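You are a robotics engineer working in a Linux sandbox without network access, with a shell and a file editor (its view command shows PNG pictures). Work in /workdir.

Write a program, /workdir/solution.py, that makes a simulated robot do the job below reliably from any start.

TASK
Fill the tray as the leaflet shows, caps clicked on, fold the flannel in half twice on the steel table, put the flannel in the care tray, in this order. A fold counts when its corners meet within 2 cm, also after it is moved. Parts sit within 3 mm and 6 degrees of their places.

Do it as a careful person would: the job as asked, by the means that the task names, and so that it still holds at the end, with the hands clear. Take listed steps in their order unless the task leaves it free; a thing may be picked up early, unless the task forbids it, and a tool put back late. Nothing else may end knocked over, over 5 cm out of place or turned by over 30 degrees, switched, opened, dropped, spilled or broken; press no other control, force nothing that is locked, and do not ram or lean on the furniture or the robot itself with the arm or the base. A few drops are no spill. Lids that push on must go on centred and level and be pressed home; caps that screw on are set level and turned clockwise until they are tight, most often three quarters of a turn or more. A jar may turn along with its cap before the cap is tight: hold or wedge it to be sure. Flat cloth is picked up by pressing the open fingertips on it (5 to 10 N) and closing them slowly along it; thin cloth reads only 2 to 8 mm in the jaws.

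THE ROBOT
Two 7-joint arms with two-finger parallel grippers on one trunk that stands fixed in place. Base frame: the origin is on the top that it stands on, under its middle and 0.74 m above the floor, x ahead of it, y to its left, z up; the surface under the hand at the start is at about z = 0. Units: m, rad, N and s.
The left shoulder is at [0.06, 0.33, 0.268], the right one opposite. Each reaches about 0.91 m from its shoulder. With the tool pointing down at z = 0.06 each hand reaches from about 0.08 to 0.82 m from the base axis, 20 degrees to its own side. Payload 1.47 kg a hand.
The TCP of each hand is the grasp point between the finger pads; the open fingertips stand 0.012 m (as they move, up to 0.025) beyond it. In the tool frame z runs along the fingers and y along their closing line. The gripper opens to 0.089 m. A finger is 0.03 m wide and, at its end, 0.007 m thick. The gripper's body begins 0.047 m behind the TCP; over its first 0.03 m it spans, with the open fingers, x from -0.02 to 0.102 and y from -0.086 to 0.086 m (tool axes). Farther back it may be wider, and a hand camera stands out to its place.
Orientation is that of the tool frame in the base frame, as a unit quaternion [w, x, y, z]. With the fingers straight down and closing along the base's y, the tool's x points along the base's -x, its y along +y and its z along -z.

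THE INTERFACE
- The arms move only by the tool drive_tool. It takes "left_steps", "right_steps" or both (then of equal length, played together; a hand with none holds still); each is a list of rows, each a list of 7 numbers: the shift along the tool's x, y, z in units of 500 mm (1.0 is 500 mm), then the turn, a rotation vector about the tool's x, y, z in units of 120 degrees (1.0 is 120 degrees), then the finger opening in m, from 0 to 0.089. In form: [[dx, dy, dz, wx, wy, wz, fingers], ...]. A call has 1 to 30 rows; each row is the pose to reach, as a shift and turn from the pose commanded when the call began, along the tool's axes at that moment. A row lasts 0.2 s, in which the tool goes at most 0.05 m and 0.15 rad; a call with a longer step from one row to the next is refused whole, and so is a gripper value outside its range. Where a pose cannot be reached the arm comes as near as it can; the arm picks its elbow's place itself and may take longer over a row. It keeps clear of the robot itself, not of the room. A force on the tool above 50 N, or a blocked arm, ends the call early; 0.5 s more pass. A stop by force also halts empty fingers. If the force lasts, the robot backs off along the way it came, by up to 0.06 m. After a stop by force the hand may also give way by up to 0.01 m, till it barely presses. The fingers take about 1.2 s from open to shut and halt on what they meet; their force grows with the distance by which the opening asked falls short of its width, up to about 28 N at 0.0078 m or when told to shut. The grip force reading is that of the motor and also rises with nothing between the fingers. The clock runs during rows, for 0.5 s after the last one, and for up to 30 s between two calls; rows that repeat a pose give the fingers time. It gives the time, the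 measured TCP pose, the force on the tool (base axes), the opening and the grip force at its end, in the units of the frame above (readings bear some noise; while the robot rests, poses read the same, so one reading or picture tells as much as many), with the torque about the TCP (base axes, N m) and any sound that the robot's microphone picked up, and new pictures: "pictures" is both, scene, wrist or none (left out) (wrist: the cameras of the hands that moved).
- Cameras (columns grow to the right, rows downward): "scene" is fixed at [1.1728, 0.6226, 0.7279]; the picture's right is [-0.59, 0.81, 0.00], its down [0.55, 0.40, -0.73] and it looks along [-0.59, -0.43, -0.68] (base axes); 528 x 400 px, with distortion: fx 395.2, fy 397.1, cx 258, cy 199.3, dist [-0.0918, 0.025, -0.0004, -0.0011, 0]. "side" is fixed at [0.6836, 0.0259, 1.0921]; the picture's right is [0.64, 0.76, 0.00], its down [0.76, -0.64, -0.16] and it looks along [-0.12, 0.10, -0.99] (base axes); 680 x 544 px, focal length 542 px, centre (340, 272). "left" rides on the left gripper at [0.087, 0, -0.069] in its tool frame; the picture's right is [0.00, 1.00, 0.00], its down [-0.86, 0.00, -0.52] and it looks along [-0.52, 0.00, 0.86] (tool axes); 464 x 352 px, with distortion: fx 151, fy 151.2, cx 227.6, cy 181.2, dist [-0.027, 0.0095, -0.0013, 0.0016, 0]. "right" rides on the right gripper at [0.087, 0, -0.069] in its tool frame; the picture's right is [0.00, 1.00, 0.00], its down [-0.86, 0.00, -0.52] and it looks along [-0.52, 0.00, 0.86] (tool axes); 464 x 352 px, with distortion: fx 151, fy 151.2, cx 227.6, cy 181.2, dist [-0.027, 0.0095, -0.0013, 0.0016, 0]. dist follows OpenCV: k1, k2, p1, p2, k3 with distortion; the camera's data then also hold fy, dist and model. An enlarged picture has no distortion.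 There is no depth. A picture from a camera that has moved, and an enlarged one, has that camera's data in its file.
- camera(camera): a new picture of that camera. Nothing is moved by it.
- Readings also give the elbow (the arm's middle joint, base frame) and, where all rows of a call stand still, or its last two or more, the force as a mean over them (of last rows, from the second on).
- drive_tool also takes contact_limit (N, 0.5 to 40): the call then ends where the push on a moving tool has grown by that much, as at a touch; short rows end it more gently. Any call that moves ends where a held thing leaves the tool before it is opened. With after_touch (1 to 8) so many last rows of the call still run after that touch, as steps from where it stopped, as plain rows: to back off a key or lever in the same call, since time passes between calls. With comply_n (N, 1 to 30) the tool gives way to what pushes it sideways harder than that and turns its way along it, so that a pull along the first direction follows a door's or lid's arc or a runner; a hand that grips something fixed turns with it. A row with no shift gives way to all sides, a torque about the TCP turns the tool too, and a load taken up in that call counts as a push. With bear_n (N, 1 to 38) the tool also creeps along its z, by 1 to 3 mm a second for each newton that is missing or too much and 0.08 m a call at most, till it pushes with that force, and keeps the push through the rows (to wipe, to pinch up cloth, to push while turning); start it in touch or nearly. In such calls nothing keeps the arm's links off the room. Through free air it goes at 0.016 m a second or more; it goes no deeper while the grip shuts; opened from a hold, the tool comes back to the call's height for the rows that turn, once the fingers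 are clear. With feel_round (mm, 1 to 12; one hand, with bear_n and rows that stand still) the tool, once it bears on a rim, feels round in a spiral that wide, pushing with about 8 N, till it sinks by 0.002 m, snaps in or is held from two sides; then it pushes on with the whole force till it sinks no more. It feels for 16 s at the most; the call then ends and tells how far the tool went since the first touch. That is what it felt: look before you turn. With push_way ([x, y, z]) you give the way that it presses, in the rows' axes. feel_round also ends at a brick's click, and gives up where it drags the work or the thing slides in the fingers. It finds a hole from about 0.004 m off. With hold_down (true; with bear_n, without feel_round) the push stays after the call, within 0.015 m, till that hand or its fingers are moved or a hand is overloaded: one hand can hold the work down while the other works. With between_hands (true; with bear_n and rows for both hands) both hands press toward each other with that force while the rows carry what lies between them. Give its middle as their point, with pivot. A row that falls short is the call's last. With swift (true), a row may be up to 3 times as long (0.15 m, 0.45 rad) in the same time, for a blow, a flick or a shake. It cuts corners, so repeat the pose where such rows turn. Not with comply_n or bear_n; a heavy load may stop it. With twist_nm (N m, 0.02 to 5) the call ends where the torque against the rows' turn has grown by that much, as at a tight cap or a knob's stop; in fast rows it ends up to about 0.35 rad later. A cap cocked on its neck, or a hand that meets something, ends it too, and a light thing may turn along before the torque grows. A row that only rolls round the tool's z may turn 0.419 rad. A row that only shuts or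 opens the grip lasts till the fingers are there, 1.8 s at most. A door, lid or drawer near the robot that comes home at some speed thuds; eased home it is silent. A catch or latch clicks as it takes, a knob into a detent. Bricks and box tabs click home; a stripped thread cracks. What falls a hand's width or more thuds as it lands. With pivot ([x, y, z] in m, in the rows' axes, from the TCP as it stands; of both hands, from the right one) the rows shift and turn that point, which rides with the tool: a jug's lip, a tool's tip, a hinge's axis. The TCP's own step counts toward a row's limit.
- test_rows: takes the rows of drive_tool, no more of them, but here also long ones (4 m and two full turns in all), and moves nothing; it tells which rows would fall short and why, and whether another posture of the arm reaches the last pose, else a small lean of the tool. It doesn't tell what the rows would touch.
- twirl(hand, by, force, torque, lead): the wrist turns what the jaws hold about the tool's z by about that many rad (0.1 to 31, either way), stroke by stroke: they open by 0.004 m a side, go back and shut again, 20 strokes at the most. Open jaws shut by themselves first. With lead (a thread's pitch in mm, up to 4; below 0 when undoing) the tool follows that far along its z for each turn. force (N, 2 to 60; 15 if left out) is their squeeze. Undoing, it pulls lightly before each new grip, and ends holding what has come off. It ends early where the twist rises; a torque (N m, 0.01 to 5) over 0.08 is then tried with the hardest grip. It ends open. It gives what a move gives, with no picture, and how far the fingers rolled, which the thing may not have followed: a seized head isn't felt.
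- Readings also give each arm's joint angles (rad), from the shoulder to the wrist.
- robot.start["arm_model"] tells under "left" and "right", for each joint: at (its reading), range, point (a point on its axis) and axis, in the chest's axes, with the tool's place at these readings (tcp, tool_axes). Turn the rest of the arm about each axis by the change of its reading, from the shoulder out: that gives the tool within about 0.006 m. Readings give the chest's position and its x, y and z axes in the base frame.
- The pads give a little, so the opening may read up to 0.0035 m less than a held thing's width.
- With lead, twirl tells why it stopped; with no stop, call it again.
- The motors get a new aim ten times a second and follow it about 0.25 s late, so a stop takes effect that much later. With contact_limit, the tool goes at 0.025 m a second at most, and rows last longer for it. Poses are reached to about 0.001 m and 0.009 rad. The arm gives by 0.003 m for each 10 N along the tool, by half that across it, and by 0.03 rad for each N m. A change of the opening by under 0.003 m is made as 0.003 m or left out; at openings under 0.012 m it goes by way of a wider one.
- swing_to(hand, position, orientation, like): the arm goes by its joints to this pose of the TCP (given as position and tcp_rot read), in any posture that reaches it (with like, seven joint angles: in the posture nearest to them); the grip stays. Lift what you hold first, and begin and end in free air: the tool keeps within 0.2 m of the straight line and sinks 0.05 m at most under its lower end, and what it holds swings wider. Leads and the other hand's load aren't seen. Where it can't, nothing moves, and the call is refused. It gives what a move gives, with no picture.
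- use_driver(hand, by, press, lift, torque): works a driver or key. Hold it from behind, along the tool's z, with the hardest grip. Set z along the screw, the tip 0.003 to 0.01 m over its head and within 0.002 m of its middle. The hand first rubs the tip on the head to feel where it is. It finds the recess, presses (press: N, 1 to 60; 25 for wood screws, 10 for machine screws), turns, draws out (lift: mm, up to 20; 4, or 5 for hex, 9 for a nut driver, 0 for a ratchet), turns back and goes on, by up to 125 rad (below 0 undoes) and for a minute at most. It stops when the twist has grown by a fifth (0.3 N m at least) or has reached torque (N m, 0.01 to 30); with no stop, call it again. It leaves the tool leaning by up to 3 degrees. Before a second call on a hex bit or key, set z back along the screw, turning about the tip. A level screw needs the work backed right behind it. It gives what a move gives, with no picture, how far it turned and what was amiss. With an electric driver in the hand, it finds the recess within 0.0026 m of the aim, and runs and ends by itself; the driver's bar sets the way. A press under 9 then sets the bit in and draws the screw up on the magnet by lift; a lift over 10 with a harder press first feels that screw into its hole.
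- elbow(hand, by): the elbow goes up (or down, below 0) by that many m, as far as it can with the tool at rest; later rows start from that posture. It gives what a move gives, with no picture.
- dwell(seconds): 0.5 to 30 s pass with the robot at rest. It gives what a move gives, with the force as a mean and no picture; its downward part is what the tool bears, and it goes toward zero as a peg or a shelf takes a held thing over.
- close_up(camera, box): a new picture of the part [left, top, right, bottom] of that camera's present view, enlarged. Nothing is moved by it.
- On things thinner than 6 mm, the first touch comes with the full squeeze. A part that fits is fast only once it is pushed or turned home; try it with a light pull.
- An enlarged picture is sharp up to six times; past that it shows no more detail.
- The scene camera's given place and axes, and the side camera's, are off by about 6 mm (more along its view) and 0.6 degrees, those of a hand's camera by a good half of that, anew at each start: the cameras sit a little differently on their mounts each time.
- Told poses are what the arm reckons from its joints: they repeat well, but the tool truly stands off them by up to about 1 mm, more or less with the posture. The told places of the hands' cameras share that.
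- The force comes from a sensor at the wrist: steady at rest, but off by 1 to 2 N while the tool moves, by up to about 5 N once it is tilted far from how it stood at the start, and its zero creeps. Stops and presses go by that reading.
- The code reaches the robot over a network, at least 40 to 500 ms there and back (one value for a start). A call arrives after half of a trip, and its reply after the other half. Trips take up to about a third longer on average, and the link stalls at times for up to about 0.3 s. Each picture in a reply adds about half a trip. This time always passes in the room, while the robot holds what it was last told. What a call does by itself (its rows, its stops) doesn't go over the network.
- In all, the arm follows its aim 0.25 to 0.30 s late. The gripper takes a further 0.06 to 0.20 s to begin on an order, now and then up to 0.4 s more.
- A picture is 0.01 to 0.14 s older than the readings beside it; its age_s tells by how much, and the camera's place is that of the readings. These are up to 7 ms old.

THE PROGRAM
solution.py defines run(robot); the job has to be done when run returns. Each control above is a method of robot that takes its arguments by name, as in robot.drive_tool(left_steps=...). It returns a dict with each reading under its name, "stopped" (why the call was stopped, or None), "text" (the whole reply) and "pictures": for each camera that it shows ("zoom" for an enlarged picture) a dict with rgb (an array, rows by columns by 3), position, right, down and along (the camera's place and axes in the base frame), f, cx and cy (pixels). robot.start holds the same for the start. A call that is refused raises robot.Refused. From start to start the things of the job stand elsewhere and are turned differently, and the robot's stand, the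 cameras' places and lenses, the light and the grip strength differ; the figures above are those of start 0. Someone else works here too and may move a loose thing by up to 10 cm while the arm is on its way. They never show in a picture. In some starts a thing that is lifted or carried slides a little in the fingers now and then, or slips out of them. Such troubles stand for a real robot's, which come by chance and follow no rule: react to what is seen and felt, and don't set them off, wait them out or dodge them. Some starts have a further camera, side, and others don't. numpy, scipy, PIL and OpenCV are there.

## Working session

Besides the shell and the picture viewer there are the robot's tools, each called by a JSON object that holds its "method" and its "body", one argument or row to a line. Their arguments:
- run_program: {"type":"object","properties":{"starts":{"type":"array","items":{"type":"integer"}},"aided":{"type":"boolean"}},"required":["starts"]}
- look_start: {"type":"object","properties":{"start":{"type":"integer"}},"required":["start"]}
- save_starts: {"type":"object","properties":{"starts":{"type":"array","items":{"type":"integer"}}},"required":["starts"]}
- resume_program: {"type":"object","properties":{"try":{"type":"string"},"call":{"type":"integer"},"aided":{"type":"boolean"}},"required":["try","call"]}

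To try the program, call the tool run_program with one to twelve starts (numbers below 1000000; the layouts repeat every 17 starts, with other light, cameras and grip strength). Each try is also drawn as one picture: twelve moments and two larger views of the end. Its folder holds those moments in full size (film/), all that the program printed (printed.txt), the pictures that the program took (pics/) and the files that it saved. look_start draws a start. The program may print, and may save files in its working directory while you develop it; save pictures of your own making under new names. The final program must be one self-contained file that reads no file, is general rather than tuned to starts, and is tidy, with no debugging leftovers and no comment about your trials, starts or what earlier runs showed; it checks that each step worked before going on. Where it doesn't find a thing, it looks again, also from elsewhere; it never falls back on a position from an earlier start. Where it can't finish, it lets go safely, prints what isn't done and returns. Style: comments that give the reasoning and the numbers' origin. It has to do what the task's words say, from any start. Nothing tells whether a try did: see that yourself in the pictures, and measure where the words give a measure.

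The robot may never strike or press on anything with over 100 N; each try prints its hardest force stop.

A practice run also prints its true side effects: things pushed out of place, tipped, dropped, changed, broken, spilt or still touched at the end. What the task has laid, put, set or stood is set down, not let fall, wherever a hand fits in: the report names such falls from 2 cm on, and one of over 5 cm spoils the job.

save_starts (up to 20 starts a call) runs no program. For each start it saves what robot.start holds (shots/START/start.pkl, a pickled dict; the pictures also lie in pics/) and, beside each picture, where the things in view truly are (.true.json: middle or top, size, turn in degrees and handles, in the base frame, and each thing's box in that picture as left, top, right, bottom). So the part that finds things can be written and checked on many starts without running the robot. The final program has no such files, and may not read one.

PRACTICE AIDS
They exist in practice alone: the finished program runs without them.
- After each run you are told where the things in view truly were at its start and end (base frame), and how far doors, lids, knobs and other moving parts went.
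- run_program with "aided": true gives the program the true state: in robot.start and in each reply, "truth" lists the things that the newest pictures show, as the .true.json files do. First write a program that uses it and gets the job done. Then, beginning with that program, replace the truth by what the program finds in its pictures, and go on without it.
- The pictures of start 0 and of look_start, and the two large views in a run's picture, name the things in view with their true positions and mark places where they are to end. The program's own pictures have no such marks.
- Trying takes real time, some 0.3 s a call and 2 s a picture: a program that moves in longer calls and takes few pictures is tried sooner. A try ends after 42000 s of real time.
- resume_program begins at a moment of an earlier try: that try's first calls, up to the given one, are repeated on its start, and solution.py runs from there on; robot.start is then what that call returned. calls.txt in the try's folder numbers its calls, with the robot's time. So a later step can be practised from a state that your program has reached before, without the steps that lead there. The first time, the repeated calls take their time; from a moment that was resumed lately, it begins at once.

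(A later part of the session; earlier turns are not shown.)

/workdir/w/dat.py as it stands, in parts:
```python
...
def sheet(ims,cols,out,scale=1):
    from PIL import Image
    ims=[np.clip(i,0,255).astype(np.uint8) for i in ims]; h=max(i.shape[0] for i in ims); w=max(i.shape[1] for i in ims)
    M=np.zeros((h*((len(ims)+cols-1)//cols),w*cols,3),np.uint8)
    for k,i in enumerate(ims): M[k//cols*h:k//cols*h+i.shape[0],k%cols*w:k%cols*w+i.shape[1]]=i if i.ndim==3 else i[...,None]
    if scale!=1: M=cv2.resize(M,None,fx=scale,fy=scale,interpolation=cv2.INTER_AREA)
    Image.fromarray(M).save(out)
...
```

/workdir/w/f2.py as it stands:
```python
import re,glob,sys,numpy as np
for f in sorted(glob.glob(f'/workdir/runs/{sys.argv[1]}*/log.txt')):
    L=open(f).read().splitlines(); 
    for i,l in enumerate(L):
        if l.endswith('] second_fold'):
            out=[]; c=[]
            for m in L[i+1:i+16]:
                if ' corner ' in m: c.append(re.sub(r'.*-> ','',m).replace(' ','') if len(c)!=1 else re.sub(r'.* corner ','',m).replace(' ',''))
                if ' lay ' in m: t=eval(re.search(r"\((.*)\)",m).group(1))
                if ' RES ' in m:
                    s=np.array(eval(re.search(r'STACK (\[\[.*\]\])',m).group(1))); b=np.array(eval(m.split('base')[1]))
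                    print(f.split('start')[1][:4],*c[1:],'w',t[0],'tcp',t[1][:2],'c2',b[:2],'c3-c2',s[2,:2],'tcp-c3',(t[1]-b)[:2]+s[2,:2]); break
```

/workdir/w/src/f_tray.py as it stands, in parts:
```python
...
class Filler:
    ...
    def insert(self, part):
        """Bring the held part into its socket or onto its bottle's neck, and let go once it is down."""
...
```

```bash
cd /workdir; grep -n -A6 "look 1" runs/019_start694/log.txt | cut -c1-250 | head -12; sed -n '/ look 0/,$p' runs/019_start687/log.txt | grep "look\|tips\|above" | cut -c1-330 | head -24; grep -B12 "Setback" runs/019_start691/log.txt | head -16 | cut -c1-200; sed -n 130,141p runs/019_start691/calls.txt | cut -c1-300
```

```text
54:[284 565] look 1 True sides [290, 145, 303, 151] at [[98, 10], [387, 30], [383, 174], [81, 160]] blunt [6, 1, 3, 8] area 0.49 mis False STRIP [[18, 4, 4], [-13, 6, 14]] base [95, 15, 4]
55-[284 565] second_fold
56-[284 565] peel
57-[290 581]  take ['draw_out'] {'left': (0.0076, [338, 70, 85], 0.6)}
58-[295 593]  shot drawn [[134, 281, 9], [234, 25, 10], [236, 18, 3], [204, 253, 3]] 0.42 0.056
59-[298 598] look 0 True sides [132, 240, 172, 313] at [[202, -22], [293, 75], [300, 315], [131, 283]] blunt [52, 2, 18, 3] area 0.41 mis False STRIP [[2, -6, 7], [69, -28, 6]] base [204, 253, 3]
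60-[298 598] spread
[230 418] look 0 True sides [143, 71, 268, 181] at [[118, 85], [250, 141], [292, 197], [28, 242]] blunt [5, 2, 5, 30] area 0.24 mis False truth [[62, 194, 3], [170, 190, 3], [287, 235, 3], [99, 135, 19]] 0.24 0.078
[230 418]  tips {'right': ([105, 90], 55), 'left': ([287, 233], -107)}
[232 421]  above [104, 93] 52
[234 424]  above [287, 234] -108
[252 468] look 0 True sides [265, 296, 308, 298] at [[109, -5], [372, 32], [357, 328], [52, 287]] blunt [2, 12, 11, 4] area 0.94 mis False truth [[54, 285, 4], [348, 320, 3], [327, 45, 3], [109, -8, 2]] 0.96 0.022
[252 468]  tips {'right': ([360, 33], -218), 'left': ([349, 321], -128)}
[254 471]  above [359, 40] -214
[256 474]  above [349, 320] -131
[272 523] look 0 True sides [299, 301, 300, 269] at [[88, 33], [387, 40], [350, 338], [52, 300]] blunt [3, 8, 3, 3] area 0.95 mis False truth [[348, 335, 3], [381, 46, 3], [95, 62, 3], [53, 297, 3]] 0.96 0.019
[272 523]  tips {'right': ([54, 297], -37), 'left': ([384, 48], -219)}
[274 526]  above [54, 297] -34
[276 529]  above [381, 46] -225
[293 576] look 0 True sides [368, 186, 180, 170] at [[65, 59], [432, 44], [331, 201], [152, 205]] blunt [28, 35, 6, 6] area 0.47 mis False truth [[236, 121, 3], [396, 57, 5], [230, 6, 4], [93, 59, 3]] 0.48 0.043
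[293 576]  tips {'right': ([233, 7], 88), 'left': ([403, 63], -206)}
[295 580]  above [231, 8] 88
[297 583]  above [398, 57] -220
[313 629] look 0 True sides [300, 262, 293, 267] at [[87, 49], [386, 49], [389, 312], [96, 316]] blunt [11, 2, 2, 14] area 0.87 mis False truth [[390, 294, 3], [381, 46, 3], [96, 50, 3], [121, 338, 3]] 0.89 0.026
[313 629]  tips {'right': ([99, 51], 49), 'left': ([393, 312], -139)}
[315 632]  above [99, 51] 51
[317 636]  above [386, 310] -137
[333 681] look 0 True sides [368, 213, 139, 223] at [[48, 55], [415, 85], [305, 267], [168, 243]] blunt [21, 7, 17, 7] area 0.50 mis False truth [[378, 62, 3], [263, 59, 3], [75, 63, 24], [248, 215, 3]] 0.51 0.038
[348 713] look 0 True sides [416, 180, 277, 61] at [[-21, 108], [389, 39], [284, 186], [8, 162]] blunt [14, 56, 20, 15] area 0.39 mis False truth [[353, 85, 3], [66, 88, 3], [-1, 121, 3], [158, 166, 5]] 0.4 0.064
[364 748] look 0 True sides [86, 366, 196, 223] at [[218, -4], [302, -20], [342, 344], [193, 217]] blunt [3, 37, 21, 3] area 0.36 mis False truth [[325, 320, 21], [281, 104, 3], [206, 34, 4], [280, 166, 3]] 0.37 0.057
[364 748]  tips {'right': ([186, 10], 16), 'left': ([329, 327], -118)}
[79 156]   hold [0, 0, 0] tilt 0.2
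[86 168] placed yellow bottle [-1, 0, 0]
[93 182]   hold [-1, 0, 1] tilt 0.3
[99 191]   hold [-1, -1, 0] tilt 0.2
[105 199]   hold [-1, -1, 0] tilt 0.3
[110 224]     ['insert'] drive_tool feel None 
[115 231] placed red bottle [0, -1, 0]
[122 245]   hold [-1, 0, -1] tilt 0.2
[133 266]     ['press'] drive_tool  stopped in row 11 (left hand): the force on the tool changed by as much as was asked; the commanded pose now lies on the row's line, as far along as t snap
[134 268]   press True
[134 268] placed orange cap [-1, 0, 0]
[140 282]     ['insert'] drive_tool  stopped in row 14 (left hand): the held thing left the tool; the commanded pose is now the measured one thud, thud
[140 282] PRINT Setback with the blue cap: stopped in row 14 (left hand): the held thing left the tool; the commanded pose is now the measured one
--
[176 341] placed white cap [-2, 0, 0]
[183 354]   hold [-1, 0, 0] tilt 0.4
130 258.2 s drive_tool
131 261.0 s drive_tool
132 263.1 s drive_tool
133 266.4 s drive_tool
134 267.5 s drive_tool
135 271.0 s drive_tool
136 271.3 s close_up
137 274.7 s drive_tool
138 275.1 s close_up
139 277.6 s drive_tool
140 281.5 s drive_tool
141 282.7 s drive_tool
```

View /workdir/runs/019_start691/film.png

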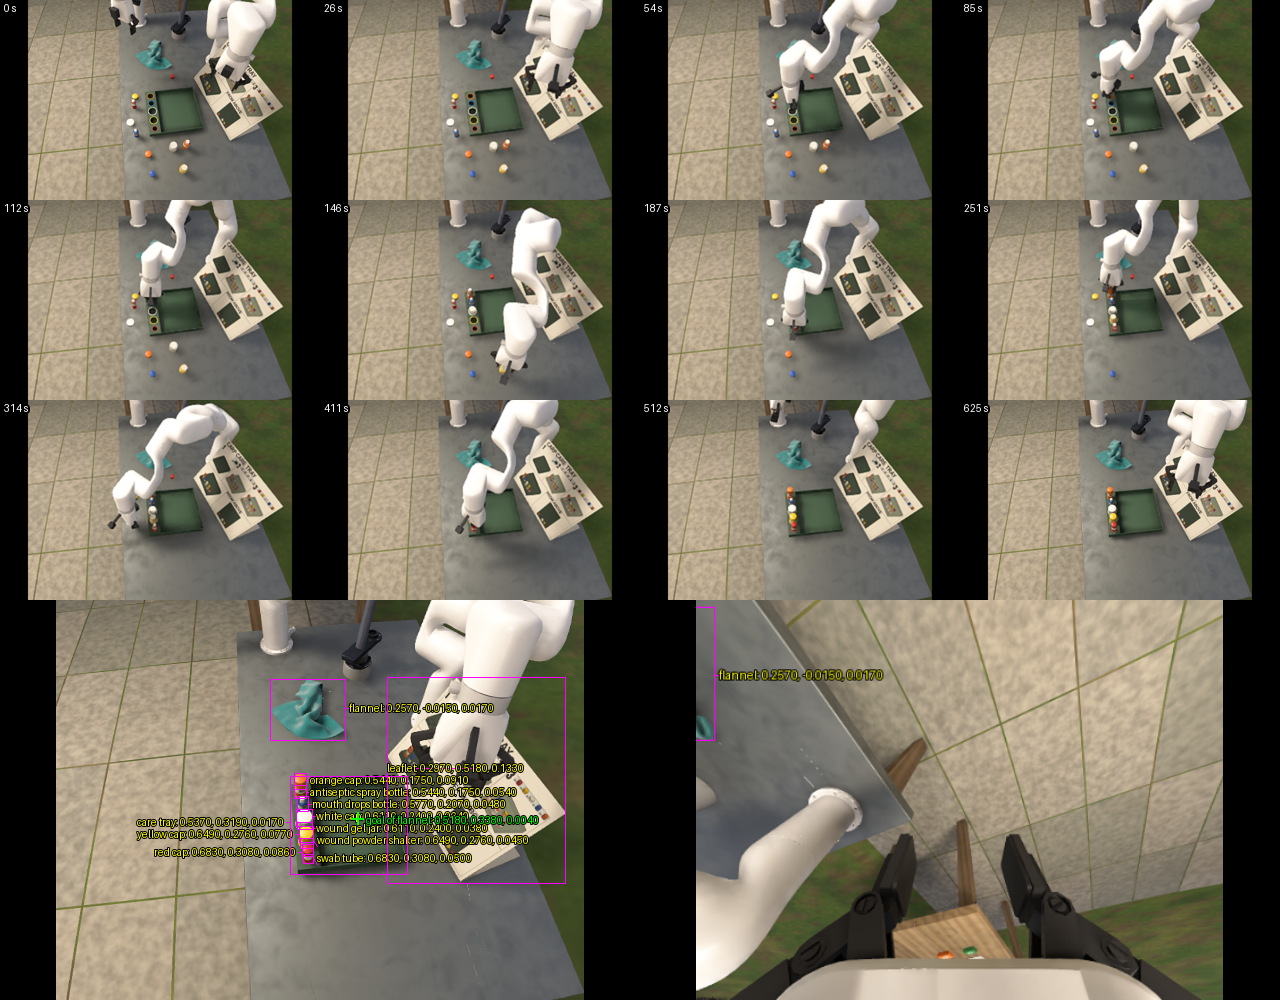

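```bash
cd /workdir; ls runs/019_start683 | grep v_; python3 - <<E
import sys,glob,cv2,numpy as np; sys.path.insert(0,'/workdir/w'); from dat import sheet
ims=[]
for s in (681,683,685,696):
    for f in sorted(glob.glob(f'/workdir/runs/019_start{s}/v_*.png'))[-4:]:
        im=cv2.imread(f)[...,::-1].copy(); cv2.putText(im,f'{s} '+f[-12:-4],(5,22),0,.8,(255,255,0),2); ims.append(im)
sheet(ims,4,'/tmp/a.png',.75)
E
cat w/x2.py | head -60
```

```text
v_00_drawn.png
v_01_laid.png
v_02_over.png
v_03_laid.png
v_04_over.png
v_05_laid.png
Folder.site=lambda s:Frame(s.scene.table.to_base([.19,SITE_Y]),s.scene.table.yaw)
@dataclass
class Scoop:
    spot: np.ndarray
    inward: np.ndarray
    yaw: float
    opening: float
    thick: float=0.
    most: float=rad(22)
    pin: float=1.
    def at(s,w,z):
        sign=np.sign(across(way(s.yaw))@s.inward); roll=sign*min(np.arcsin(min(s.thick/(w+.007),1)),s.most); A=tool_axes(s.yaw,0,roll)
        return np.r_[at_height(s.spot-(1-s.pin)*s.inward*(s.opening-w)/2,z)-tip_length(w)*A[:,2]+sign*w/2*A[:,1],s.yaw,0,roll,w]
    def end(s): return s.spot-(1-s.pin)*s.inward*s.opening/2
def xtake(f,ps,paths,force):
    a=f.arms
    for h,p in ps.items(): f.pilot.travel(h,p.at(p.opening,.12),HOVER_Z,[p.at(p.opening,.01),*paths[h]])
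    a.move({h:[p.at(p.opening,.05)] for h,p in ps.items()})
    a.move({h:[p.at(p.opening,p.thick+.006)] for h,p in ps.items()},step=.005,contact_limit=5)
    a.move({h:[np.full(7,KEEP)]*5 for h,p in ps.items()},bear_n=force)
    off={h:(a.pose(h)-p.at(p.opening,0))*[0,0,1,0,0,0,0] for h,p in ps.items()}; log('  tipz',mm([o[2] for o in off.values()]),[a.now[h+'_torque'] for h in ps])
    a.move({h:[p.at(w,0)+off[h] for w in np.r_[np.arange(p.opening,0,-.004)[1:],0,0]] for h,p in ps.items()},bear_n=force)
    log('  took',[(a.width(h),mm((a.pose(h)-p.at(0,0))[2]),a.now[h+'_force'][2]) for h,p in ps.items()])
def pat(f,pts,h,tag,folds):
    a=f.arms; a.fingers(list(pts),0)
    for k,(c,inw) in pts.items(): a.move({k:[level(c+.04*inw,.1,KEEP)]})
    a.move({k:[level(c+.04*inw,tipz(h+.008,0),KEEP),level(c+.014*inw,tipz(h+.002,0),KEEP)] for k,(c,inw) in pts.items()},.015)
    a.move({k:[level(c+.014*inw,tipz(.002,0),KEEP)] for k,(c,inw) in pts.items()},.003,contact_limit=8)
    a.move({k:[np.full(7,KEEP)]*5 for k in pts})
    a.move({k:[[KEEP,KEEP,.1,*[KEEP]*4]] for k in pts},.025); rel(f,tag+'_patted',folds,np.mean([c for c,_ in pts.values()],0),.2 if folds==1 else .15)
def xfold(f,ps,goals,apex,h,wh,force,tag,folds):
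    arc=((.15,.03),(.42,apex),(.58,apex),(.88,h+.025),(1,h))
    paths={k:[level(p.spot+s*(goals[k]-p.spot),tipz(z,0),p.yaw) for s,z in arc] for k,p in ps.items()}
    xtake(f,ps,paths,force)
    f.arms.move(paths,.025); log('  widths',[f.arms.width(k) for k in paths])
    if folds==2: shot(f,tag+'_over',[*list(goals.values())[0],0],.13)
    release(f,{k:(goals[k],p.inward) for k,p in ps.items()},wh,tag,folds,wide=.075,wipe=.03)
def sil(c):
    c=c[:,:2]; return c+.005*(unit(c-np.roll(c,1,0))+unit(c-np.roll(c,-1,0)))*.7
def xfold1(f,back,inset,w):
    if back: ST['order']=np.roll(ST['order'],2)
    corners=sil(K()); ps,goals,pts={},{},{}; g=w-.004
    for hand,order in zip(HANDS[::-1 if back else 1],([1,2,0,3],[0,3,1,2])):
        start,end,os_,oe=corners[order]; ahead,inward=unit(end-start),unit(os_-start); xy=start+inset*inward+g*ahead
        ps[hand]=Scoop(xy,ahead,nearest_turn(heading(inward),azimuth(hand,xy)),w); goals[hand]=end+inset*unit(oe-end)-(g-.001)*ahead
        pts[hand]=(end,unit(inward-ahead))
    xfold(f,ps,goals,.85*(.15-g)+.005,.016,.017,7,'f1',1); pat(f,pts,.012,'f1',1); f.xy=corners.mean(0)+.075*ahead
def xfold2(f,back,w,thick):
    k=K()[:,:2]; a,b=(k[0]+k[3])/2,(k[1]+k[2])/2; ahead=unit(b-a); v=across(ahead); hand='left' if back else 'right'; f.pilot.travel('right' if back else 'left',ASIDE['right' if back else 'left'],HOVER_Z); g=w-.005
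    start,end=a-.004*ahead-.065*v,b+.004*ahead-.065*v
    p=Scoop(start+g*ahead,ahead,nearest_turn(heading(-across(ahead)),azimuth(hand,start),np.pi),w,thick)
    xfold(f,{hand:p},{hand:end-(g+.002)*ahead},.8*(.15-g)+.012,.027,.031,9,'f2',2); f.xy=end-.075*ahead
    pat(f,{hand:(b+.004*(ahead+v),-unit(ahead+v))},.024,'f2',2)
def xmove(f,name,edge,along,w,e,force,thick,pin):
    a=f.arms; sh=f.look(2); c=np.roll(sh.corners(f.scene.table.yaw),2*ST['back'],0); tag='t_'+name; log('MOVE',name,mm(sh.sides(f.scene.table.yaw)))
    i,j={'long':(2,3),'end':(2,1),'spine':(3,0),'hem':(1,0)}[edge]; d=unit(c[j]-c[i]); inw=across(d)*np.sign(across(d)@(c.mean(0)-c[i]))
    g=w+e; xy=c[i]+along*d+g*inw; l=.15-g
    for flip in(0,np.pi):
        yaw=nearest_turn(heading(d)+flip,azimuth('left',xy)); p=Scoop(xy,inw,yaw,w,thick,pin=pin); o=p.end()
        path=[level(o+b*inw,tipz(z,0),yaw) for b,z in((.025,.05),(l*.7,l+.05),(l+.05,l+.05),(l+.03,l*.9),(.05,.045),(0,.028))]
```

View /tmp/a.png

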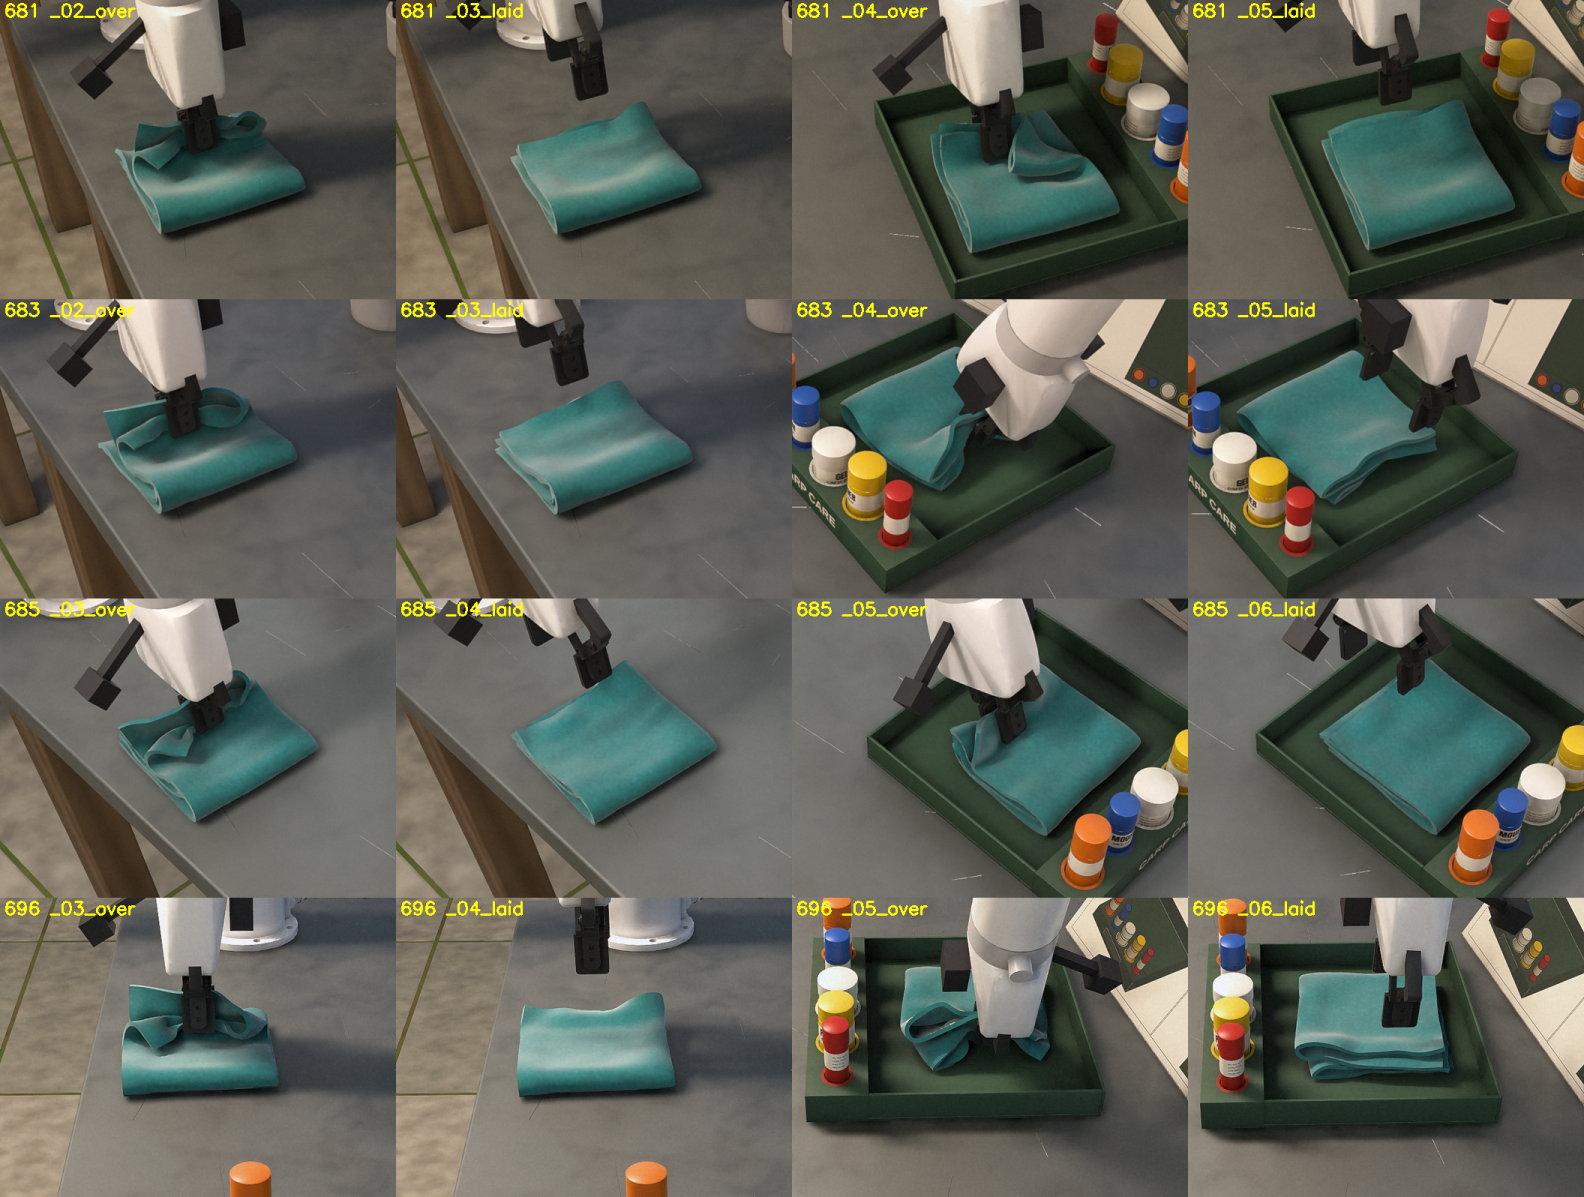

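```bash
cd /workdir; python3 w/f2.py 019; python3 w/f2.py 018; grep -h "left the tool" runs/01[019]_start*/log.txt | grep -v PRINT | cut -c1-110 | awk '{print $1,$2,$3,$7,$8,$NF}' | head -30; sed -n 60,100p w/x2.py; cat w/x3.py | tail -40
```

```text
681/ [71,33]->[72,37] [71,37] w 0.0077 tcp [122, 111] c2 [75 36] c3-c2 [-9 -4] tcp-c3 [38 71]
682/ [19,18]->[17,19] [17,18] w 0.0083 tcp [59, 98] c2 [17 22] c3-c2 [ 2 -6] tcp-c3 [44 70]
683/ [75,36]->[79,35] [80,35] w 0.0103 tcp [130, 109] c2 [81 38] c3-c2 [-3 -4] tcp-c3 [46 67]
685/ [81,44]->[76,44] [72,44] w 0.0083 tcp [131, 116] c2 [69 45] c3-c2 [-11   1] tcp-c3 [51 72]
688/ [72,17]->[74,17] [74,17] w 0.0086 tcp [123, 92] c2 [71 17] c3-c2 [ 6 -2] tcp-c3 [58 73]
690/ [74,21]->[68,23] [61,24] w 0.0083 tcp [119, 96] c2 [59 35] c3-c2 [-20   8] tcp-c3 [40 69]
693/ [16,33]->[12,32] [12,32] w 0.0088 tcp [62, 108] c2 [14 32] c3-c2 [-8 -6] tcp-c3 [40 70]
696/ [77,39]->[72,36] [67,33] w 0.0087 tcp [123, 109] c2 [69 33] c3-c2 [-8 -1] tcp-c3 [46 75]
556/ [63,30]->[62,30] w 0.008 tcp [115, 98] c2 [71 31] c3-c2 [-5  6] tcp-c3 [39 73]
559/ [20,33]->[23,31] w 0.0081 tcp [78, 97] c2 [25 29] c3-c2 [-9  1] tcp-c3 [44 69]
559/ [18,40]->[3,41] [-11,42] [-25,43] w 0.0076 tcp [29, 110] c2 [-34  43] c3-c2 [-23   8] tcp-c3 [40 75]
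563/ [19,33]->[24,30] [29,29] [32,26] w 0.0092 tcp [88, 92] c2 [40 21] c3-c2 [8 1] tcp-c3 [56 72]
573/ [71,22]->[66,26] [61,30] [55,34] w 0.0084 tcp [105, 103] c2 [50 50] c3-c2 [-19  25] tcp-c3 [36 78]
576/ [17,37]->[16,34] w 0.0079 tcp [73, 100] c2 [27 32] c3-c2 [-9  1] tcp-c3 [37 69]
580/ [24,43]->[25,36] [24,32] [23,28] w 0.0079 tcp [83, 91] c2 [37 21] c3-c2 [-1  2] tcp-c3 [45 72]
590/ [68,41]->[74,39] [74,38] w 0.0078 tcp [131, 102] c2 [78 39] c3-c2 [-14  10] tcp-c3 [39 73]
593/ [16,40]->[9,39] [1,39] [-7,39] w 0.008 tcp [50, 103] c2 [-4 38] c3-c2 [-10   6] tcp-c3 [44 71]
597/ [24,46]->[15,46] [5,47] [-5,48] w 0.0089 tcp [56, 108] c2 [ 5 36] c3-c2 [ 11 -14] tcp-c3 [62 58]
597/ [16,38]->[15,36] w 0.0119 tcp [74, 99] c2 [19 34] c3-c2 [-11  11] tcp-c3 [44 76]
607/ [64,30]->[62,26] w 0.0087 tcp [116, 93] c2 [75 24] c3-c2 [-5 -2] tcp-c3 [36 67]
607/ [71,30]->[66,35] [60,40] [52,47] w 0.008 tcp [110, 110] c2 [52 53] c3-c2 [1 4] tcp-c3 [59 61]
610/ [21,38]->[27,36] [27,36] w 0.0071 tcp [83, 101] c2 [28 35] c3-c2 [-14   4] tcp-c3 [41 70]
610/ [27,50]->[22,47] [18,45] [14,45] w 0.0097 tcp [75, 104] c2 [ 8 42] c3-c2 [-14   3] tcp-c3 [53 65]
drive_tool stopped in hand): the measu
TROUBLE stopped in hand): the one
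drive_tool stopped in hand): the measu
TROUBLE stopped in hand): the one
drive_tool stopped in hand): the measu
TROUBLE stopped in hand): the one
[110 188] ['survey'] row 18 commande
[279 467] ['spread'] row 23 commande
[64 132] ['insert'] row 6 commanded
[179 342] ['set_down'] row 19 comman
[304 620] ['spread'] row 15 commande
[515 1133] ['spread'] row 16 comman
[667 1038] ['take'] row 4 commanded
[687 1140] ['spread'] row 2 command
[708 1182] ['take'] row 7 commanded
[726 1223] ['spread'] row 2 commande
[745 1267] ['spread'] row 21 command
[859 1523] ['take'] row 5 commanded
[930 1674] ['spread'] row 8 commande
[950 1710] ['spread'] row 3 command
[967 1741] ['take'] row 4 commanded
[988 1784] ['spread'] row 2 commande
[1026 1856] ['take'] row 3 commanded
[1043 1891] ['take'] row 8 commande
[1062 1929] ['spread'] row 3 comman
[181 359] ['insert'] row 9 commanded
[105 183] ['insert'] row 5 commanded
[340 704] ['draw_out'] row 9 command
[140 282] ['insert'] row 14 commande
[373 868] ['draw_out'] row 15 comman
        path=[level(o+b*inw,tipz(z,0),yaw) for b,z in((.025,.05),(l*.7,l+.05),(l+.05,l+.05),(l+.03,l*.9),(.05,.045),(0,.028))]
        if f.is_clear({'left':[p.at(w,.03),*path]}): break
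    else: log('no room'); return
    xtake(f,{'left':p},{'left':path},force); shot(f,tag+'_taken',[*c.mean(0),0],.13)
    a.move({'left':path[:3]},.025); log('  width',a.width('left')); shot(f,tag+'_hang',a.position('left')-[0,0,.07],.14)
    a.move({'left':path[3:]},.02)
    release(f,{'left':(o,-inw)},.031,tag,2,wide=.06,wipe=.02)
MOVES=dict(S0=('spine',.06,.055,-.004,10,0,1),S1=('spine',.06,.055,-.004,10,.011,1),L0=('long',.035,.06,-.015,12,0,0),L1=('long',.04,.05,-.005,10,.011,1),E1=('end',.04,.055,-.005,10,.011,1),H1=('hem',.05,.055,-.004,10,.011,1))
PLAN=['S1 L1 E1 S0 L0','L1 S1 H1 E1 S0','E1 S0 L1 L0 S1','S0 L0 S1 H1 L1','L0 E1 S1 L1 S0','S1 H1 L1 S0 E1','L1 E1 S0 S1 L0','E1 S1 L0 L1 H1','S0 L1 E1 S1 H1','H1 S1 L1 E1 S0','S1 S1 S1 L1 L1','L1 L1 L1 S1 S1']
def _run(robot):
    i=xkey(robot); f=xsetup(robot); ST['back']=back=int(i%4>0); f1=(back,[.021,.04][(i+i//4)%2],.05); f2=(back,[.06,.05][i//6],[0,.006,.008][i%3]); log('VAR',i,f1,f2)
    try:
        xflat(f); xfold1(f,*f1); xfold2(f,*f2)
        for m in PLAN[i].split():
            k=K()[:,:2]
            if cdist(k,k).max()>.05 or f.arms.now['t']>290: break
            xmove(f,m,*MOVES[m])
    except Trouble as t: print('trouble',t)
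CAP=430
def xkey(robot): f=robot.start['pictures']['scene']['f']+1e3*robot.start['left_position'][0]; return list(XK).index(min(XK,key=lambda s:abs(XK[s]-f)))
LAY=[(.03,0),(.014,.008),(.015,-.012)]
def geometry(f):
    c=f.look(2).corners(f.scene.table.yaw); return c,unit(c[0]+c[3]-c[1]-c[2])
def xmove(f):
    c,out=geometry(f); aside=across(out); log('MOVE',P['along'],P['lay3']); z=P['lay3'][0]
    p,path,_=f.plan_stow(c[0],out); f.hover({'left':p},{'left':path[:3]}); p,path,_=f.plan_stow(f.corner(c[0],out,aside),out)
    drawn=-way(f.scene.table.yaw); end=f.site().to_base([-.06,-.07])+.022*drawn+(.075-P['along'])*across(drawn)
    l=Pinch(end,nearest_turn(heading(across(drawn)),p.yaw),.064,-drawn,P['lay3'][1],LOOSE)
    path=path[:2]+[level(end-b*drawn,h-FLOOR_Z,l.yaw) for b,h in ((.12,.18),*DRAPE[1:])]+[l.holding(z)]
    f.take({'left':p},{'left':path},10,.006); f.arms.move({'left':path[1:]},.025); f.lay({'left':l},z); f.xy=f.site().to_base([-.06,-.07])
def xroll(f,z,back):
    c,out=geometry(f); k=np.array(TRUTH['flannel']['own_corners'])[ST['order']][:,:2]; d=(k[1]+k[2]-k[0]-k[3])@out/2; d=np.copysign(np.clip(abs(d),.006,.014),d)
    xy=(c[1]+c[2])/2+back*out-d/2*out; yaw=nearest_turn(heading(across(out)),azimuth('left',xy)); log('ROLL',z,back,mm(d))
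    f.pilot.travel('left',level(xy,.09,yaw),HOVER_Z); f.arms.fingers(['left'],0); f.arms.move({'left':[level(xy,z+.025,yaw)]},.01); f.arms.move({'left':[level(xy+d*out,z+.025,yaw)]*3},.004)
    shot(f,'roll',[*xy,0],.13); log('  force',f.arms.now['left_force']); f.rise(['left']); shot(f,'rolled',[*xy,0],.13); log(' RES roll',gaps(f))
def _run(robot):
    i=xkey(robot); arms,scene=Arms(robot),Scene(); eyes,pilot=Eyes(arms),Pilot(arms,scene); scout=Scout(arms,eyes,scene,pilot); ST['arms']=arms; f=Folder(arms,eyes,scene,pilot,scout)
    P.update(thick2=[0,.005][i%2],lay2=[(.029,0),(.016,-.012)][i//2%2],along=[.045,.07][(i+i//4)%2]); log('VAR',i,P)
    arms.move({"left": [[KEEP, KEEP, SURVEY_Z + 0.02, KEEP, KEEP, KEEP, WIDE]],"right": [[KEEP, KEEP, ASIDE["right"][2], KEEP, KEEP, KEEP, KEEP]]})
    arms.move({"right": [ASIDE["right"]]}); scout.take_stock(); f.xy=(scene.cloth.mins+scene.cloth.maxes)/2
    try:
        for _ in range(5):
            try:
                sh=f.look(0); log('ready',f.is_ready(sh,0))
                if f.is_ready(sh,0): break
                f.spread(sh)
            except Trouble as t: print('setback',t); f.put_back()
        else: return
        assert f.first_fold(sh); sh=f.look(1); log('ready',f.is_ready(sh,1)); assert f.second_fold(sh)
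        xroll(f,[.026,.03,.022][i%3],[.025,.035][i//6])
        for j in range(3):
            P['lay3']=LAY[(i+j)%3]
            if arms.now['t']<330: xmove(f)
        P['lay3']=LAY[(i+i//3)%3]; log('STOW',P); assert f.stow(f.look(2)); log('stowed',f.is_stowed(f.look(2)))
    except Trouble as t: print('trouble',t); f.put_back()
```

```bash
cd /workdir; ls -d runs/01[456]* | tr '\n' ' '; echo; for f in runs/015_start*/log.txt; do grep "REL\|RES" $f | grep "f2\|t_" | grep -v "patted" | cut -c1-130 | sed 's/^\[[0-9 ]*\] *//' | head -12; echo; done | head -70
```

```text
runs/015_start352 runs/015_start369 runs/015_start386 runs/015_start403 runs/015_start420 runs/015_start437 runs/015_start454 runs/015_start471 runs/015_start488 runs/015_start505 runs/015_start522 runs/015_start539 runs/016_start342 runs/016_start355 runs/016_start359 runs/016_start369 runs/016_start372 runs/016_start376 runs/016_start386 runs/016_start389 runs/016_start403 runs/016_start437 runs/016_start454 runs/016_start471 
RES f2_open [[-2, 5, 9], [-5, -11, 12], [-32, -4, 22]] base [347, 321, 3]  max 32 0.29 0.041
RES f2_wiped [[-2, 5, 9], [-5, -11, 12], [-32, -4, 22]] base [347, 321, 3]  max 32 0.29 0.041
RES t_S1_open [[11, -1, 8], [17, -20, 12], [-5, -9, 20]] base [325, 335, 3]  max 26 0.27 0.035
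RES t_S1_wiped [[11, -1, 8], [17, -20, 12], [-5, -9, 20]] base [325, 335, 3]  max 26 0.27 0.035
RES t_E1_open [[21, -6, 1], [16, -25, 12], [-8, -14, 19]] base [328, 342, 3]  max 31 0.3 0.04
RES t_E1_wiped [[21, -6, 1], [16, -25, 12], [-8, -14, 19]] base [328, 342, 3]  max 31 0.3 0.04
RES t_S0_open [[11, -5, 5], [7, -24, 13], [-28, -9, 18]] base [348, 344, 3]  max 38 0.28 0.041
RES t_S0_wiped [[11, -5, 5], [7, -24, 13], [-28, -9, 18]] base [348, 344, 3]  max 38 0.29 0.041
RES t_L0_open [[8, -3, 5], [13, -33, 13], [-26, -25, 21]] base [338, 386, 3]  max 41 0.29 0.031
RES t_L0_wiped [[8, -3, 5], [13, -33, 13], [-26, -25, 21]] base [338, 386, 3]  max 41 0.29 0.031

RES f2_open [[3, -3, 7], [-13, -4, 14], [-26, -1, 20]] base [18, 20, 3]  max 29 0.28 0.033
RES f2_wiped [[3, -3, 7], [-13, -4, 14], [-26, -1, 20]] base [18, 20, 3]  max 29 0.28 0.033
RES t_L1_open [[4, -8, 10], [-8, -23, 15], [-23, -22, 21]] base [24, -1, 3]  max 32 0.28 0.033
RES t_L1_wiped [[4, -8, 10], [-8, -23, 15], [-23, -22, 21]] base [24, -1, 3]  max 32 0.28 0.033
RES t_S1_open [[8, 7, 7], [-13, -6, 14], [-30, -2, 20]] base [16, 11, 3]  max 40 0.28 0.036
RES t_S1_wiped [[8, 7, 7], [-13, -6, 14], [-30, -2, 20]] base [16, 11, 3]  max 40 0.28 0.036
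RES t_E1_open [[15, -2, 30], [-6, -13, 21], [-24, -8, 21]] base [21, 3, 4]  max 39 0.29 0.039
RES t_E1_wiped [[22, -1, 0], [-3, -13, 15], [-24, -8, 22]] base [21, 3, 3]  max 47 0.3 0.038

RES f2_open [[2, -8, 10], [1, -20, 13], [-13, -4, 18]] base [27, 13, 3]  max 21 0.27 0.044
RES f2_wiped [[2, -8, 10], [1, -20, 13], [-13, -4, 18]] base [27, 13, 3]  max 21 0.27 0.044
RES t_E1_open [[4, -6, 9], [-1, -16, 14], [-16, 4, 18]] base [25, 14, 3]  max 24 0.26 0.042
RES t_E1_wiped [[4, -6, 9], [-1, -16, 14], [-16, 4, 18]] base [25, 14, 3]  max 24 0.26 0.042
RES t_S0_open [[69, -1, 2], [77, -19, 6], [54, 11, 14]] base [94, 9, 3]  max 79 0.24 0.043
RES t_S0_wiped [[69, -1, 2], [77, -19, 6], [54, 11, 14]] base [94, 9, 3]  max 79 0.24 0.044

RES f2_open [[5, -2, 9], [1, -20, 12], [-17, -13, 23]] base [28, 4, 3]  max 24 0.28 0.033
RES f2_wiped [[5, -2, 9], [1, -20, 12], [-17, -13, 23]] base [28, 4, 3]  max 24 0.28 0.033
RES t_S0_open [[16, -2, 4], [11, -19, 13], [-10, -10, 20]] base [36, -5, 3]  max 27 0.28 0.034
RES t_S0_wiped [[16, -2, 4], [11, -19, 13], [-10, -10, 20]] base [36, -5, 3]  max 27 0.28 0.033
RES t_L0_open [[13, 12, 10], [10, 16, 38], [-25, 19, 106]] base [36, -16, -51]  max 39 0.26 0.055
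RES t_L0_wiped [[13, 12, 9], [9, 18, 38], [-16, 29, 40]] base [36, -13, -52]  max 34 0.26 0.031


RES f2_open [[4, -3, 6], [-6, -7, 13], [-23, 0, 22]] base [29, 7, 3]  max 27 0.28 0.037
RES f2_wiped [[4, -3, 6], [-6, -7, 13], [-23, 0, 22]] base [29, 7, 3]  max 27 0.28 0.037
RES t_L1_open [[3, -6, 9], [-5, -15, 15], [-24, -8, 23]] base [30, -4, 2]  max 27 0.27 0.034
RES t_L1_wiped [[3, -6, 9], [-5, -15, 15], [-24, -8, 23]] base [30, -4, 2]  max 27 0.27 0.034

RES f2_open [[5, -2, 6], [-1, -8, 12], [-21, 1, 19]] base [29, 24, 3]  max 26 0.27 0.035
RES f2_wiped [[5, -2, 6], [-1, -8, 12], [-21, 1, 19]] base [29, 24, 3]  max 26 0.27 0.035
RES t_L1_open [[1, -7, 5], [-4, -13, 12], [-28, -9, 19]] base [28, 10, 4]  max 29 0.27 0.033
RES t_L1_wiped [[1, -7, 5], [-4, -13, 12], [-28, -9, 19]] base [28, 10, 4]  max 29 0.27 0.033
RES t_E1_open [[-2, -5, 8], [-9, -15, 16], [-34, -10, 22]] base [26, 9, 3]  max 35 0.27 0.034
RES t_E1_wiped [[-2, -5, 8], [-9, -15, 16], [-34, -10, 22]] base [26, 9, 3]  max 35 0.27 0.034
RES t_S0_open [[6, 13, 4], [-3, -3, 14], [-30, 6, 19]] base [29, 16, 4]  max 36 0.27 0.038
RES t_S0_wiped [[6, 13, 4], [-3, -3, 14], [-30, 6, 19]] base [29, 16, 4]  max 36 0.27 0.038
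RES t_L0_open [[40, 3, 62], [30, -11, 54], [6, -13, 56]] base [83, -29, -22]  max 40 0.29 0.04
RES t_L0_wiped [[24, 13, 3], [29, -5, 38], [3, -11, 47]] base [84, -29, -23]  max 32 0.29 0.04

RES f2_open [[1, 0, 7], [4, -13, 12], [-13, -7, 20]] base [30, 10, 3]  max 18 0.26 0.036
RES f2_wiped [[1, 0, 7], [4, -13, 12], [-13, -7, 20]] base [30, 10, 3]  max 18 0.26 0.036
RES t_E1_open [[1, -5, 7], [-1, -18, 14], [-22, -8, 18]] base [23, 4, 3]  max 23 0.27 0.043
RES t_E1_wiped [[1, -5, 7], [-1, -18, 14], [-22, -8, 18]] base [23, 4, 3]  max 23 0.27 0.043
RES t_S1_open [[16, -3, 2], [15, -19, 11], [-1, -4, 16]] base [38, 7, 3]  max 24 0.27 0.042
RES t_S1_wiped [[16, -3, 2], [15, -19, 11], [-1, -4, 16]] base [38, 7, 3]  max 24 0.27 0.042
RES t_L0_open [[16, 1, 5], [16, -13, 24], [-5, -6, 30]] base [45, -27, -11]  max 22 0.28 0.041
RES t_L0_wiped [[16, 1, 5], [16, -13, 24], [-5, -6, 30]] base [45, -27, -11]  max 22 0.28 0.041


RES f2_open [[-1, -6, 7], [-8, -12, 12], [-25, -11, 29]] base [8, 12, 5]  max 27 0.27 0.043
RES f2_wiped [[-1, -6, 7], [-8, -12, 12], [-25, -11, 29]] base [8, 12, 5]  max 27 0.27 0.043
RES t_S1_open [[6, -12, 6], [3, -20, 11], [-10, -10, 23]] base [17, 6, 5]  max 20 0.27 0.042
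RES t_S1_wiped [[6, -12, 6], [3, -20, 11], [-10, -10, 23]] base [17, 6, 5]  max 20 0.27 0.042
RES t_L1_open [[18, -22, 8], [13, -31, 14], [-7, -21, 32]] base [28, -3, 3]  max 34 0.28 0.035
RES t_L1_wiped [[18, -22, 8], [13, -31, 14], [-7, -21, 32]] base [28, -3, 3]  max 34 0.28 0.035
RES t_E1_open [[16, -29, -3], [12, -42, 9], [-8, -29, 22]] base [25, -8, 8]  max 43 0.29 0.033
RES t_E1_wiped [[16, -29, -3], [12, -42, 9], [-8, -29, 22]] base [25, -8, 8]  max 43 0.29 0.033
```

```bash
cd /workdir; for f in runs/016_start*/log.txt; do grep "VAR\|ROLL\|RES\|MOVE \|STOW" $f | grep -v first_fold | sed 's/^\[[0-9 ]*\] *//; s/ base.*//; s/, /,/g; s/RES//; s/STACK//' | cut -c1-110 | tr '\n' '|'; echo; echo; done
```

```text
VAR 6 {'thick2': 0,'lay2': (0.016,-0.012),'along': 0.07,'lay3': (0.03,0.0)}| ['second_fold']  [[10,1,5],[2,8,14],[-24,-3,19]] max 34|ROLL 0.026 0.035 14| roll  [[10,1,5],[2,8,14],[-24,-3,19]] max 34|MOVE 0.07 (0.03,0)|

VAR 9 {'thick2': 0.005,'lay2': (0.029,0),'along': 0.07,'lay3': (0.03,0.0)}| ['second_fold']  [[11,0,6],[13,4,11],[-1,-3,21]] max 16|ROLL 0.026 0.035 -6| roll  [[11,0,6],[13,4,11],[-1,-3,21]] max 16|MOVE 0.07 (0.03,0)|

VAR 7 {'thick2': 0.005,'lay2': (0.016,-0.012),'along': 0.045,'lay3': (0.03,0.0)}| ['second_fold']  [[10,3,6],[6,4,12],[-10,-10,19]] max 24|ROLL 0.03 0.035 7| roll  [[10,3,6],[6,4,12],[-10,-10,19]] max 24|MOVE 0.045 (0.014,0.008)| []  [[10,1,2],[4,3,14],[-13,-5,21]] max 24|MOVE 0.045 (0.015,-0.012)| []  [[9,-8,2],[8,-12,13],[-10,-20,21]] max 23|MOVE 0.045 (0.03,0)| []  [[13,-13,2],[1,-17,12],[-17,-24,20]] max 32|STOW {'thick2': 0.005,'lay2': (0.016,-0.012),'along': 0.045,'lay3': (0.03,0)}| ['stow']  [[12,-11,2],[-5,-14,13],[-24,-22,22]] max 37|

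VAR 0 {'thick2': 0,'lay2': (0.029,0),'along': 0.045,'lay3': (0.03,0.0)}| ['second_fold'] STRIP [[81,16,-25],[10,-2,6]]|ROLL 0.026 0.025 14| roll STRIP [[82,16,-25],[10,-2,6]]|MOVE 0.045 (0.03,0)| [] STRIP [[197,-77,5],[0,-4,6]]|MOVE 0.045 (0.014,0.008)| [] STRIP [[158,-90,14],[5,-4,6]]|MOVE 0.045 (0.015,-0.012)| [] STRIP [[158,-78,20],[10,-7,1]]|STOW {'thick2': 0,'lay2': (0.029,0),'along': 0.045,'lay3': (0.03,0)}|

VAR 10 {'thick2': 0,'lay2': (0.016,-0.012),'along': 0.045,'lay3': (0.03,0.0)}| ['second_fold']  [[8,-2,6],[23,-1,10],[-54,-19,40]] max 80|ROLL 0.03 0.035 14| roll  [[8,-2,6],[23,-1,10],[-54,-19,40]] max 80|MOVE 0.045 (0.014,0.008)| [] STRIP [[10,11,-18],[84,-22,-13]]|MOVE 0.045 (0.015,-0.012)| []  [[68,-24,-7],[43,-18,3],[28,-25,18]] max 72|MOVE 0.045 (0.03,0)| []  [[54,-14,-3],[13,0,11],[-5,-5,24]] max 59|STOW {'thick2': 0,'lay2': (0.016,-0.012),'along': 0.045,'lay3': (0.014,0.008)}|

VAR 8 {'thick2': 0,'lay2': (0.029,0),'along': 0.045,'lay3': (0.03,0.0)}| ['second_fold']  [[8,4,5],[11,-4,10],[-6,-11,18]] max 20|ROLL 0.022 0.035 6| roll  [[8,4,5],[11,-4,10],[-6,-11,19]] max 20|MOVE 0.045 (0.015,-0.012)|

VAR 1 {'thick2': 0.005,'lay2': (0.029,0),'along': 0.07,'lay3': (0.03,0.0)}| ['second_fold']  [[8,6,5],[11,8,10],[-8,1,23]] max 20|ROLL 0.03 0.025 6| roll  [[8,6,5],[11,8,10],[-8,1,23]] max 20|MOVE 0.07 (0.014,0.008)| []  [[8,11,3],[6,17,8],[-11,10,21]] max 20|MOVE 0.07 (0.015,-0.012)| []  [[10,7,3],[4,15,9],[-16,8,21]] max 26|MOVE 0.07 (0.03,0)| []  [[10,4,4],[2,13,10],[-21,10,21]] max 32|STOW {'thick2': 0.005,'lay2': (0.029,0),'along': 0.07,'lay3': (0.014,0.008)}| ['stow']  [[5,11,2],[-10,21,7],[-25,12,21]] max 30|

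VAR 11 {'thick2': 0.005,'lay2': (0.016,-0.012),'along': 0.07,'lay3': (0.03,0.0)}| ['second_fold']  [[7,4,5],[2,12,12],[-15,4,21]] max 22|ROLL 0.022 0.035 10| roll  [[7,4,5],[2,12,12],[-15,4,21]] max 22|MOVE 0.07 (0.015,-0.012)| []  [[6,-1,5],[-6,16,11],[-25,8,20]] max 32|MOVE 0.07 (0.03,0)| []  [[5,1,5],[-15,14,12],[-35,8,21]] max 40|MOVE 0.07 (0.014,0.008)| []  [[5,2,5],[-17,16,11],[-34,10,21]] max 40|STOW {'thick2': 0.005,'lay2': (0.016,-0.012),'along': 0.07,'lay3': (0.015,-0.012)}| ['stow']  [[11,-1,3],[-15,15,12],[-31,5,21]] max 43|

VAR 2 {'thick2': 0,'lay2': (0.016,-0.012),'along': 0.045,'lay3': (0.03,0.0)}| ['second_fold']  [[11,4,5],[8,4,13],[-4,-6,21]] max 17|ROLL 0.022 0.025 6| roll  [[11,4,5],[8,4,13],[-5,-5,21]] max 18|MOVE 0.045 (0.015,-0.012)| []  [[15,5,0],[11,4,10],[-8,2,19]] max 23|MOVE 0.045 (0.03,0)| []  [[15,1,0],[5,-1,11],[-15,-4,19]] max 30|MOVE 0.045 (0.014,0.008)| []  [[18,8,0],[8,6,10],[-8,0,20]] max 28|STOW {'thick2': 0,'lay2': (0.016,-0.012),'along': 0.045,'lay3': (0.015,-0.012)}| ['stow']  [[18,3,0],[5,4,12],[-17,0,26]] max 35|

VAR 3 {'thick2': 0.005,'lay2': (0.016,-0.012),'along': 0.07,'lay3': (0.03,0.0)}| ['second_fold']  [[11,3,4],[6,8,12],[-9,-4,21]] max 21|ROLL 0.026 0.025 7| roll  [[11,3,4],[6,8,12],[-9,-4,21]] max 21|MOVE 0.07 (0.03,0)| []  [[12,1,4],[-4,6,12],[-23,-1,21]] max 35|MOVE 0.07 (0.014,0.008)| []  [[13,2,2],[-7,10,10],[-24,0,21]] max 38|MOVE 0.07 (0.015,-0.012)| []  [[16,-3,3],[-9,8,11],[-25,-4,21]] max 41|STOW {'thick2': 0.005,'lay2': (0.016,-0.012),'along': 0.07,'lay3': (0.014,0.008)}| ['stow']  [[10,3,4],[-10,8,11],[-22,-4,20]] max 32|

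VAR 4 {'thick2': 0,'lay2': (0.029,0),'along': 0.07,'lay3': (0.03,0.0)}| ['second_fold']  [[10,1,5],[12,1,13],[-6,-6,22]] max 19|ROLL 0.03 0.025 6| roll  [[10,1,5],[12,1,13],[-6,-6,22]] max 19|MOVE 0.07 (0.014,0.008)| []  [[12,2,3],[6,5,12],[-11,-4,21]] max 23|MOVE 0.07 (0.015,-0.012)| []  [[13,-1,4],[1,2,13],[-17,-6,21]] max 30|MOVE 0.07 (0.03,0)| []  [[12,-4,5],[-4,-1,14],[-26,-6,21]] max 38|STOW {'thick2': 0,'lay2': (0.029,0),'along': 0.07,'lay3': (0.015,-0.012)}| ['stow']  [[13,-2,3],[-15,1,14],[-33,-9,21]] max 46|

VAR 5 {'thick2': 0.005,'lay2': (0.029,0),'along': 0.045,'lay3': (0.03,0.0)}| ['second_fold']  [[8,-1,5],[6,5,10],[-9,-1,25]] max 17|ROLL 0.022 0.025 6| roll  [[8,-1,5],[6,5,10],[-9,-1,25]] max 17|MOVE 0.045 (0.015,-0.012)| []  [[0,0,6],[1,8,11],[-21,5,24]] max 21|MOVE 0.045 (0.03,0)| []  [[3,-1,5],[-2,6,11],[-23,3,23]] max 27|MOVE 0.045 (0.014,0.008)| []  [[5,1,5],[1,9,10],[-18,8,23]] max 24|STOW {'thick2': 0.005,'lay2': (0.029,0),'along': 0.045,'lay3': (0.03,0)}| ['stow']  [[7,-1,5],[-1,6,11],[-21,5,21]] max 29|
```

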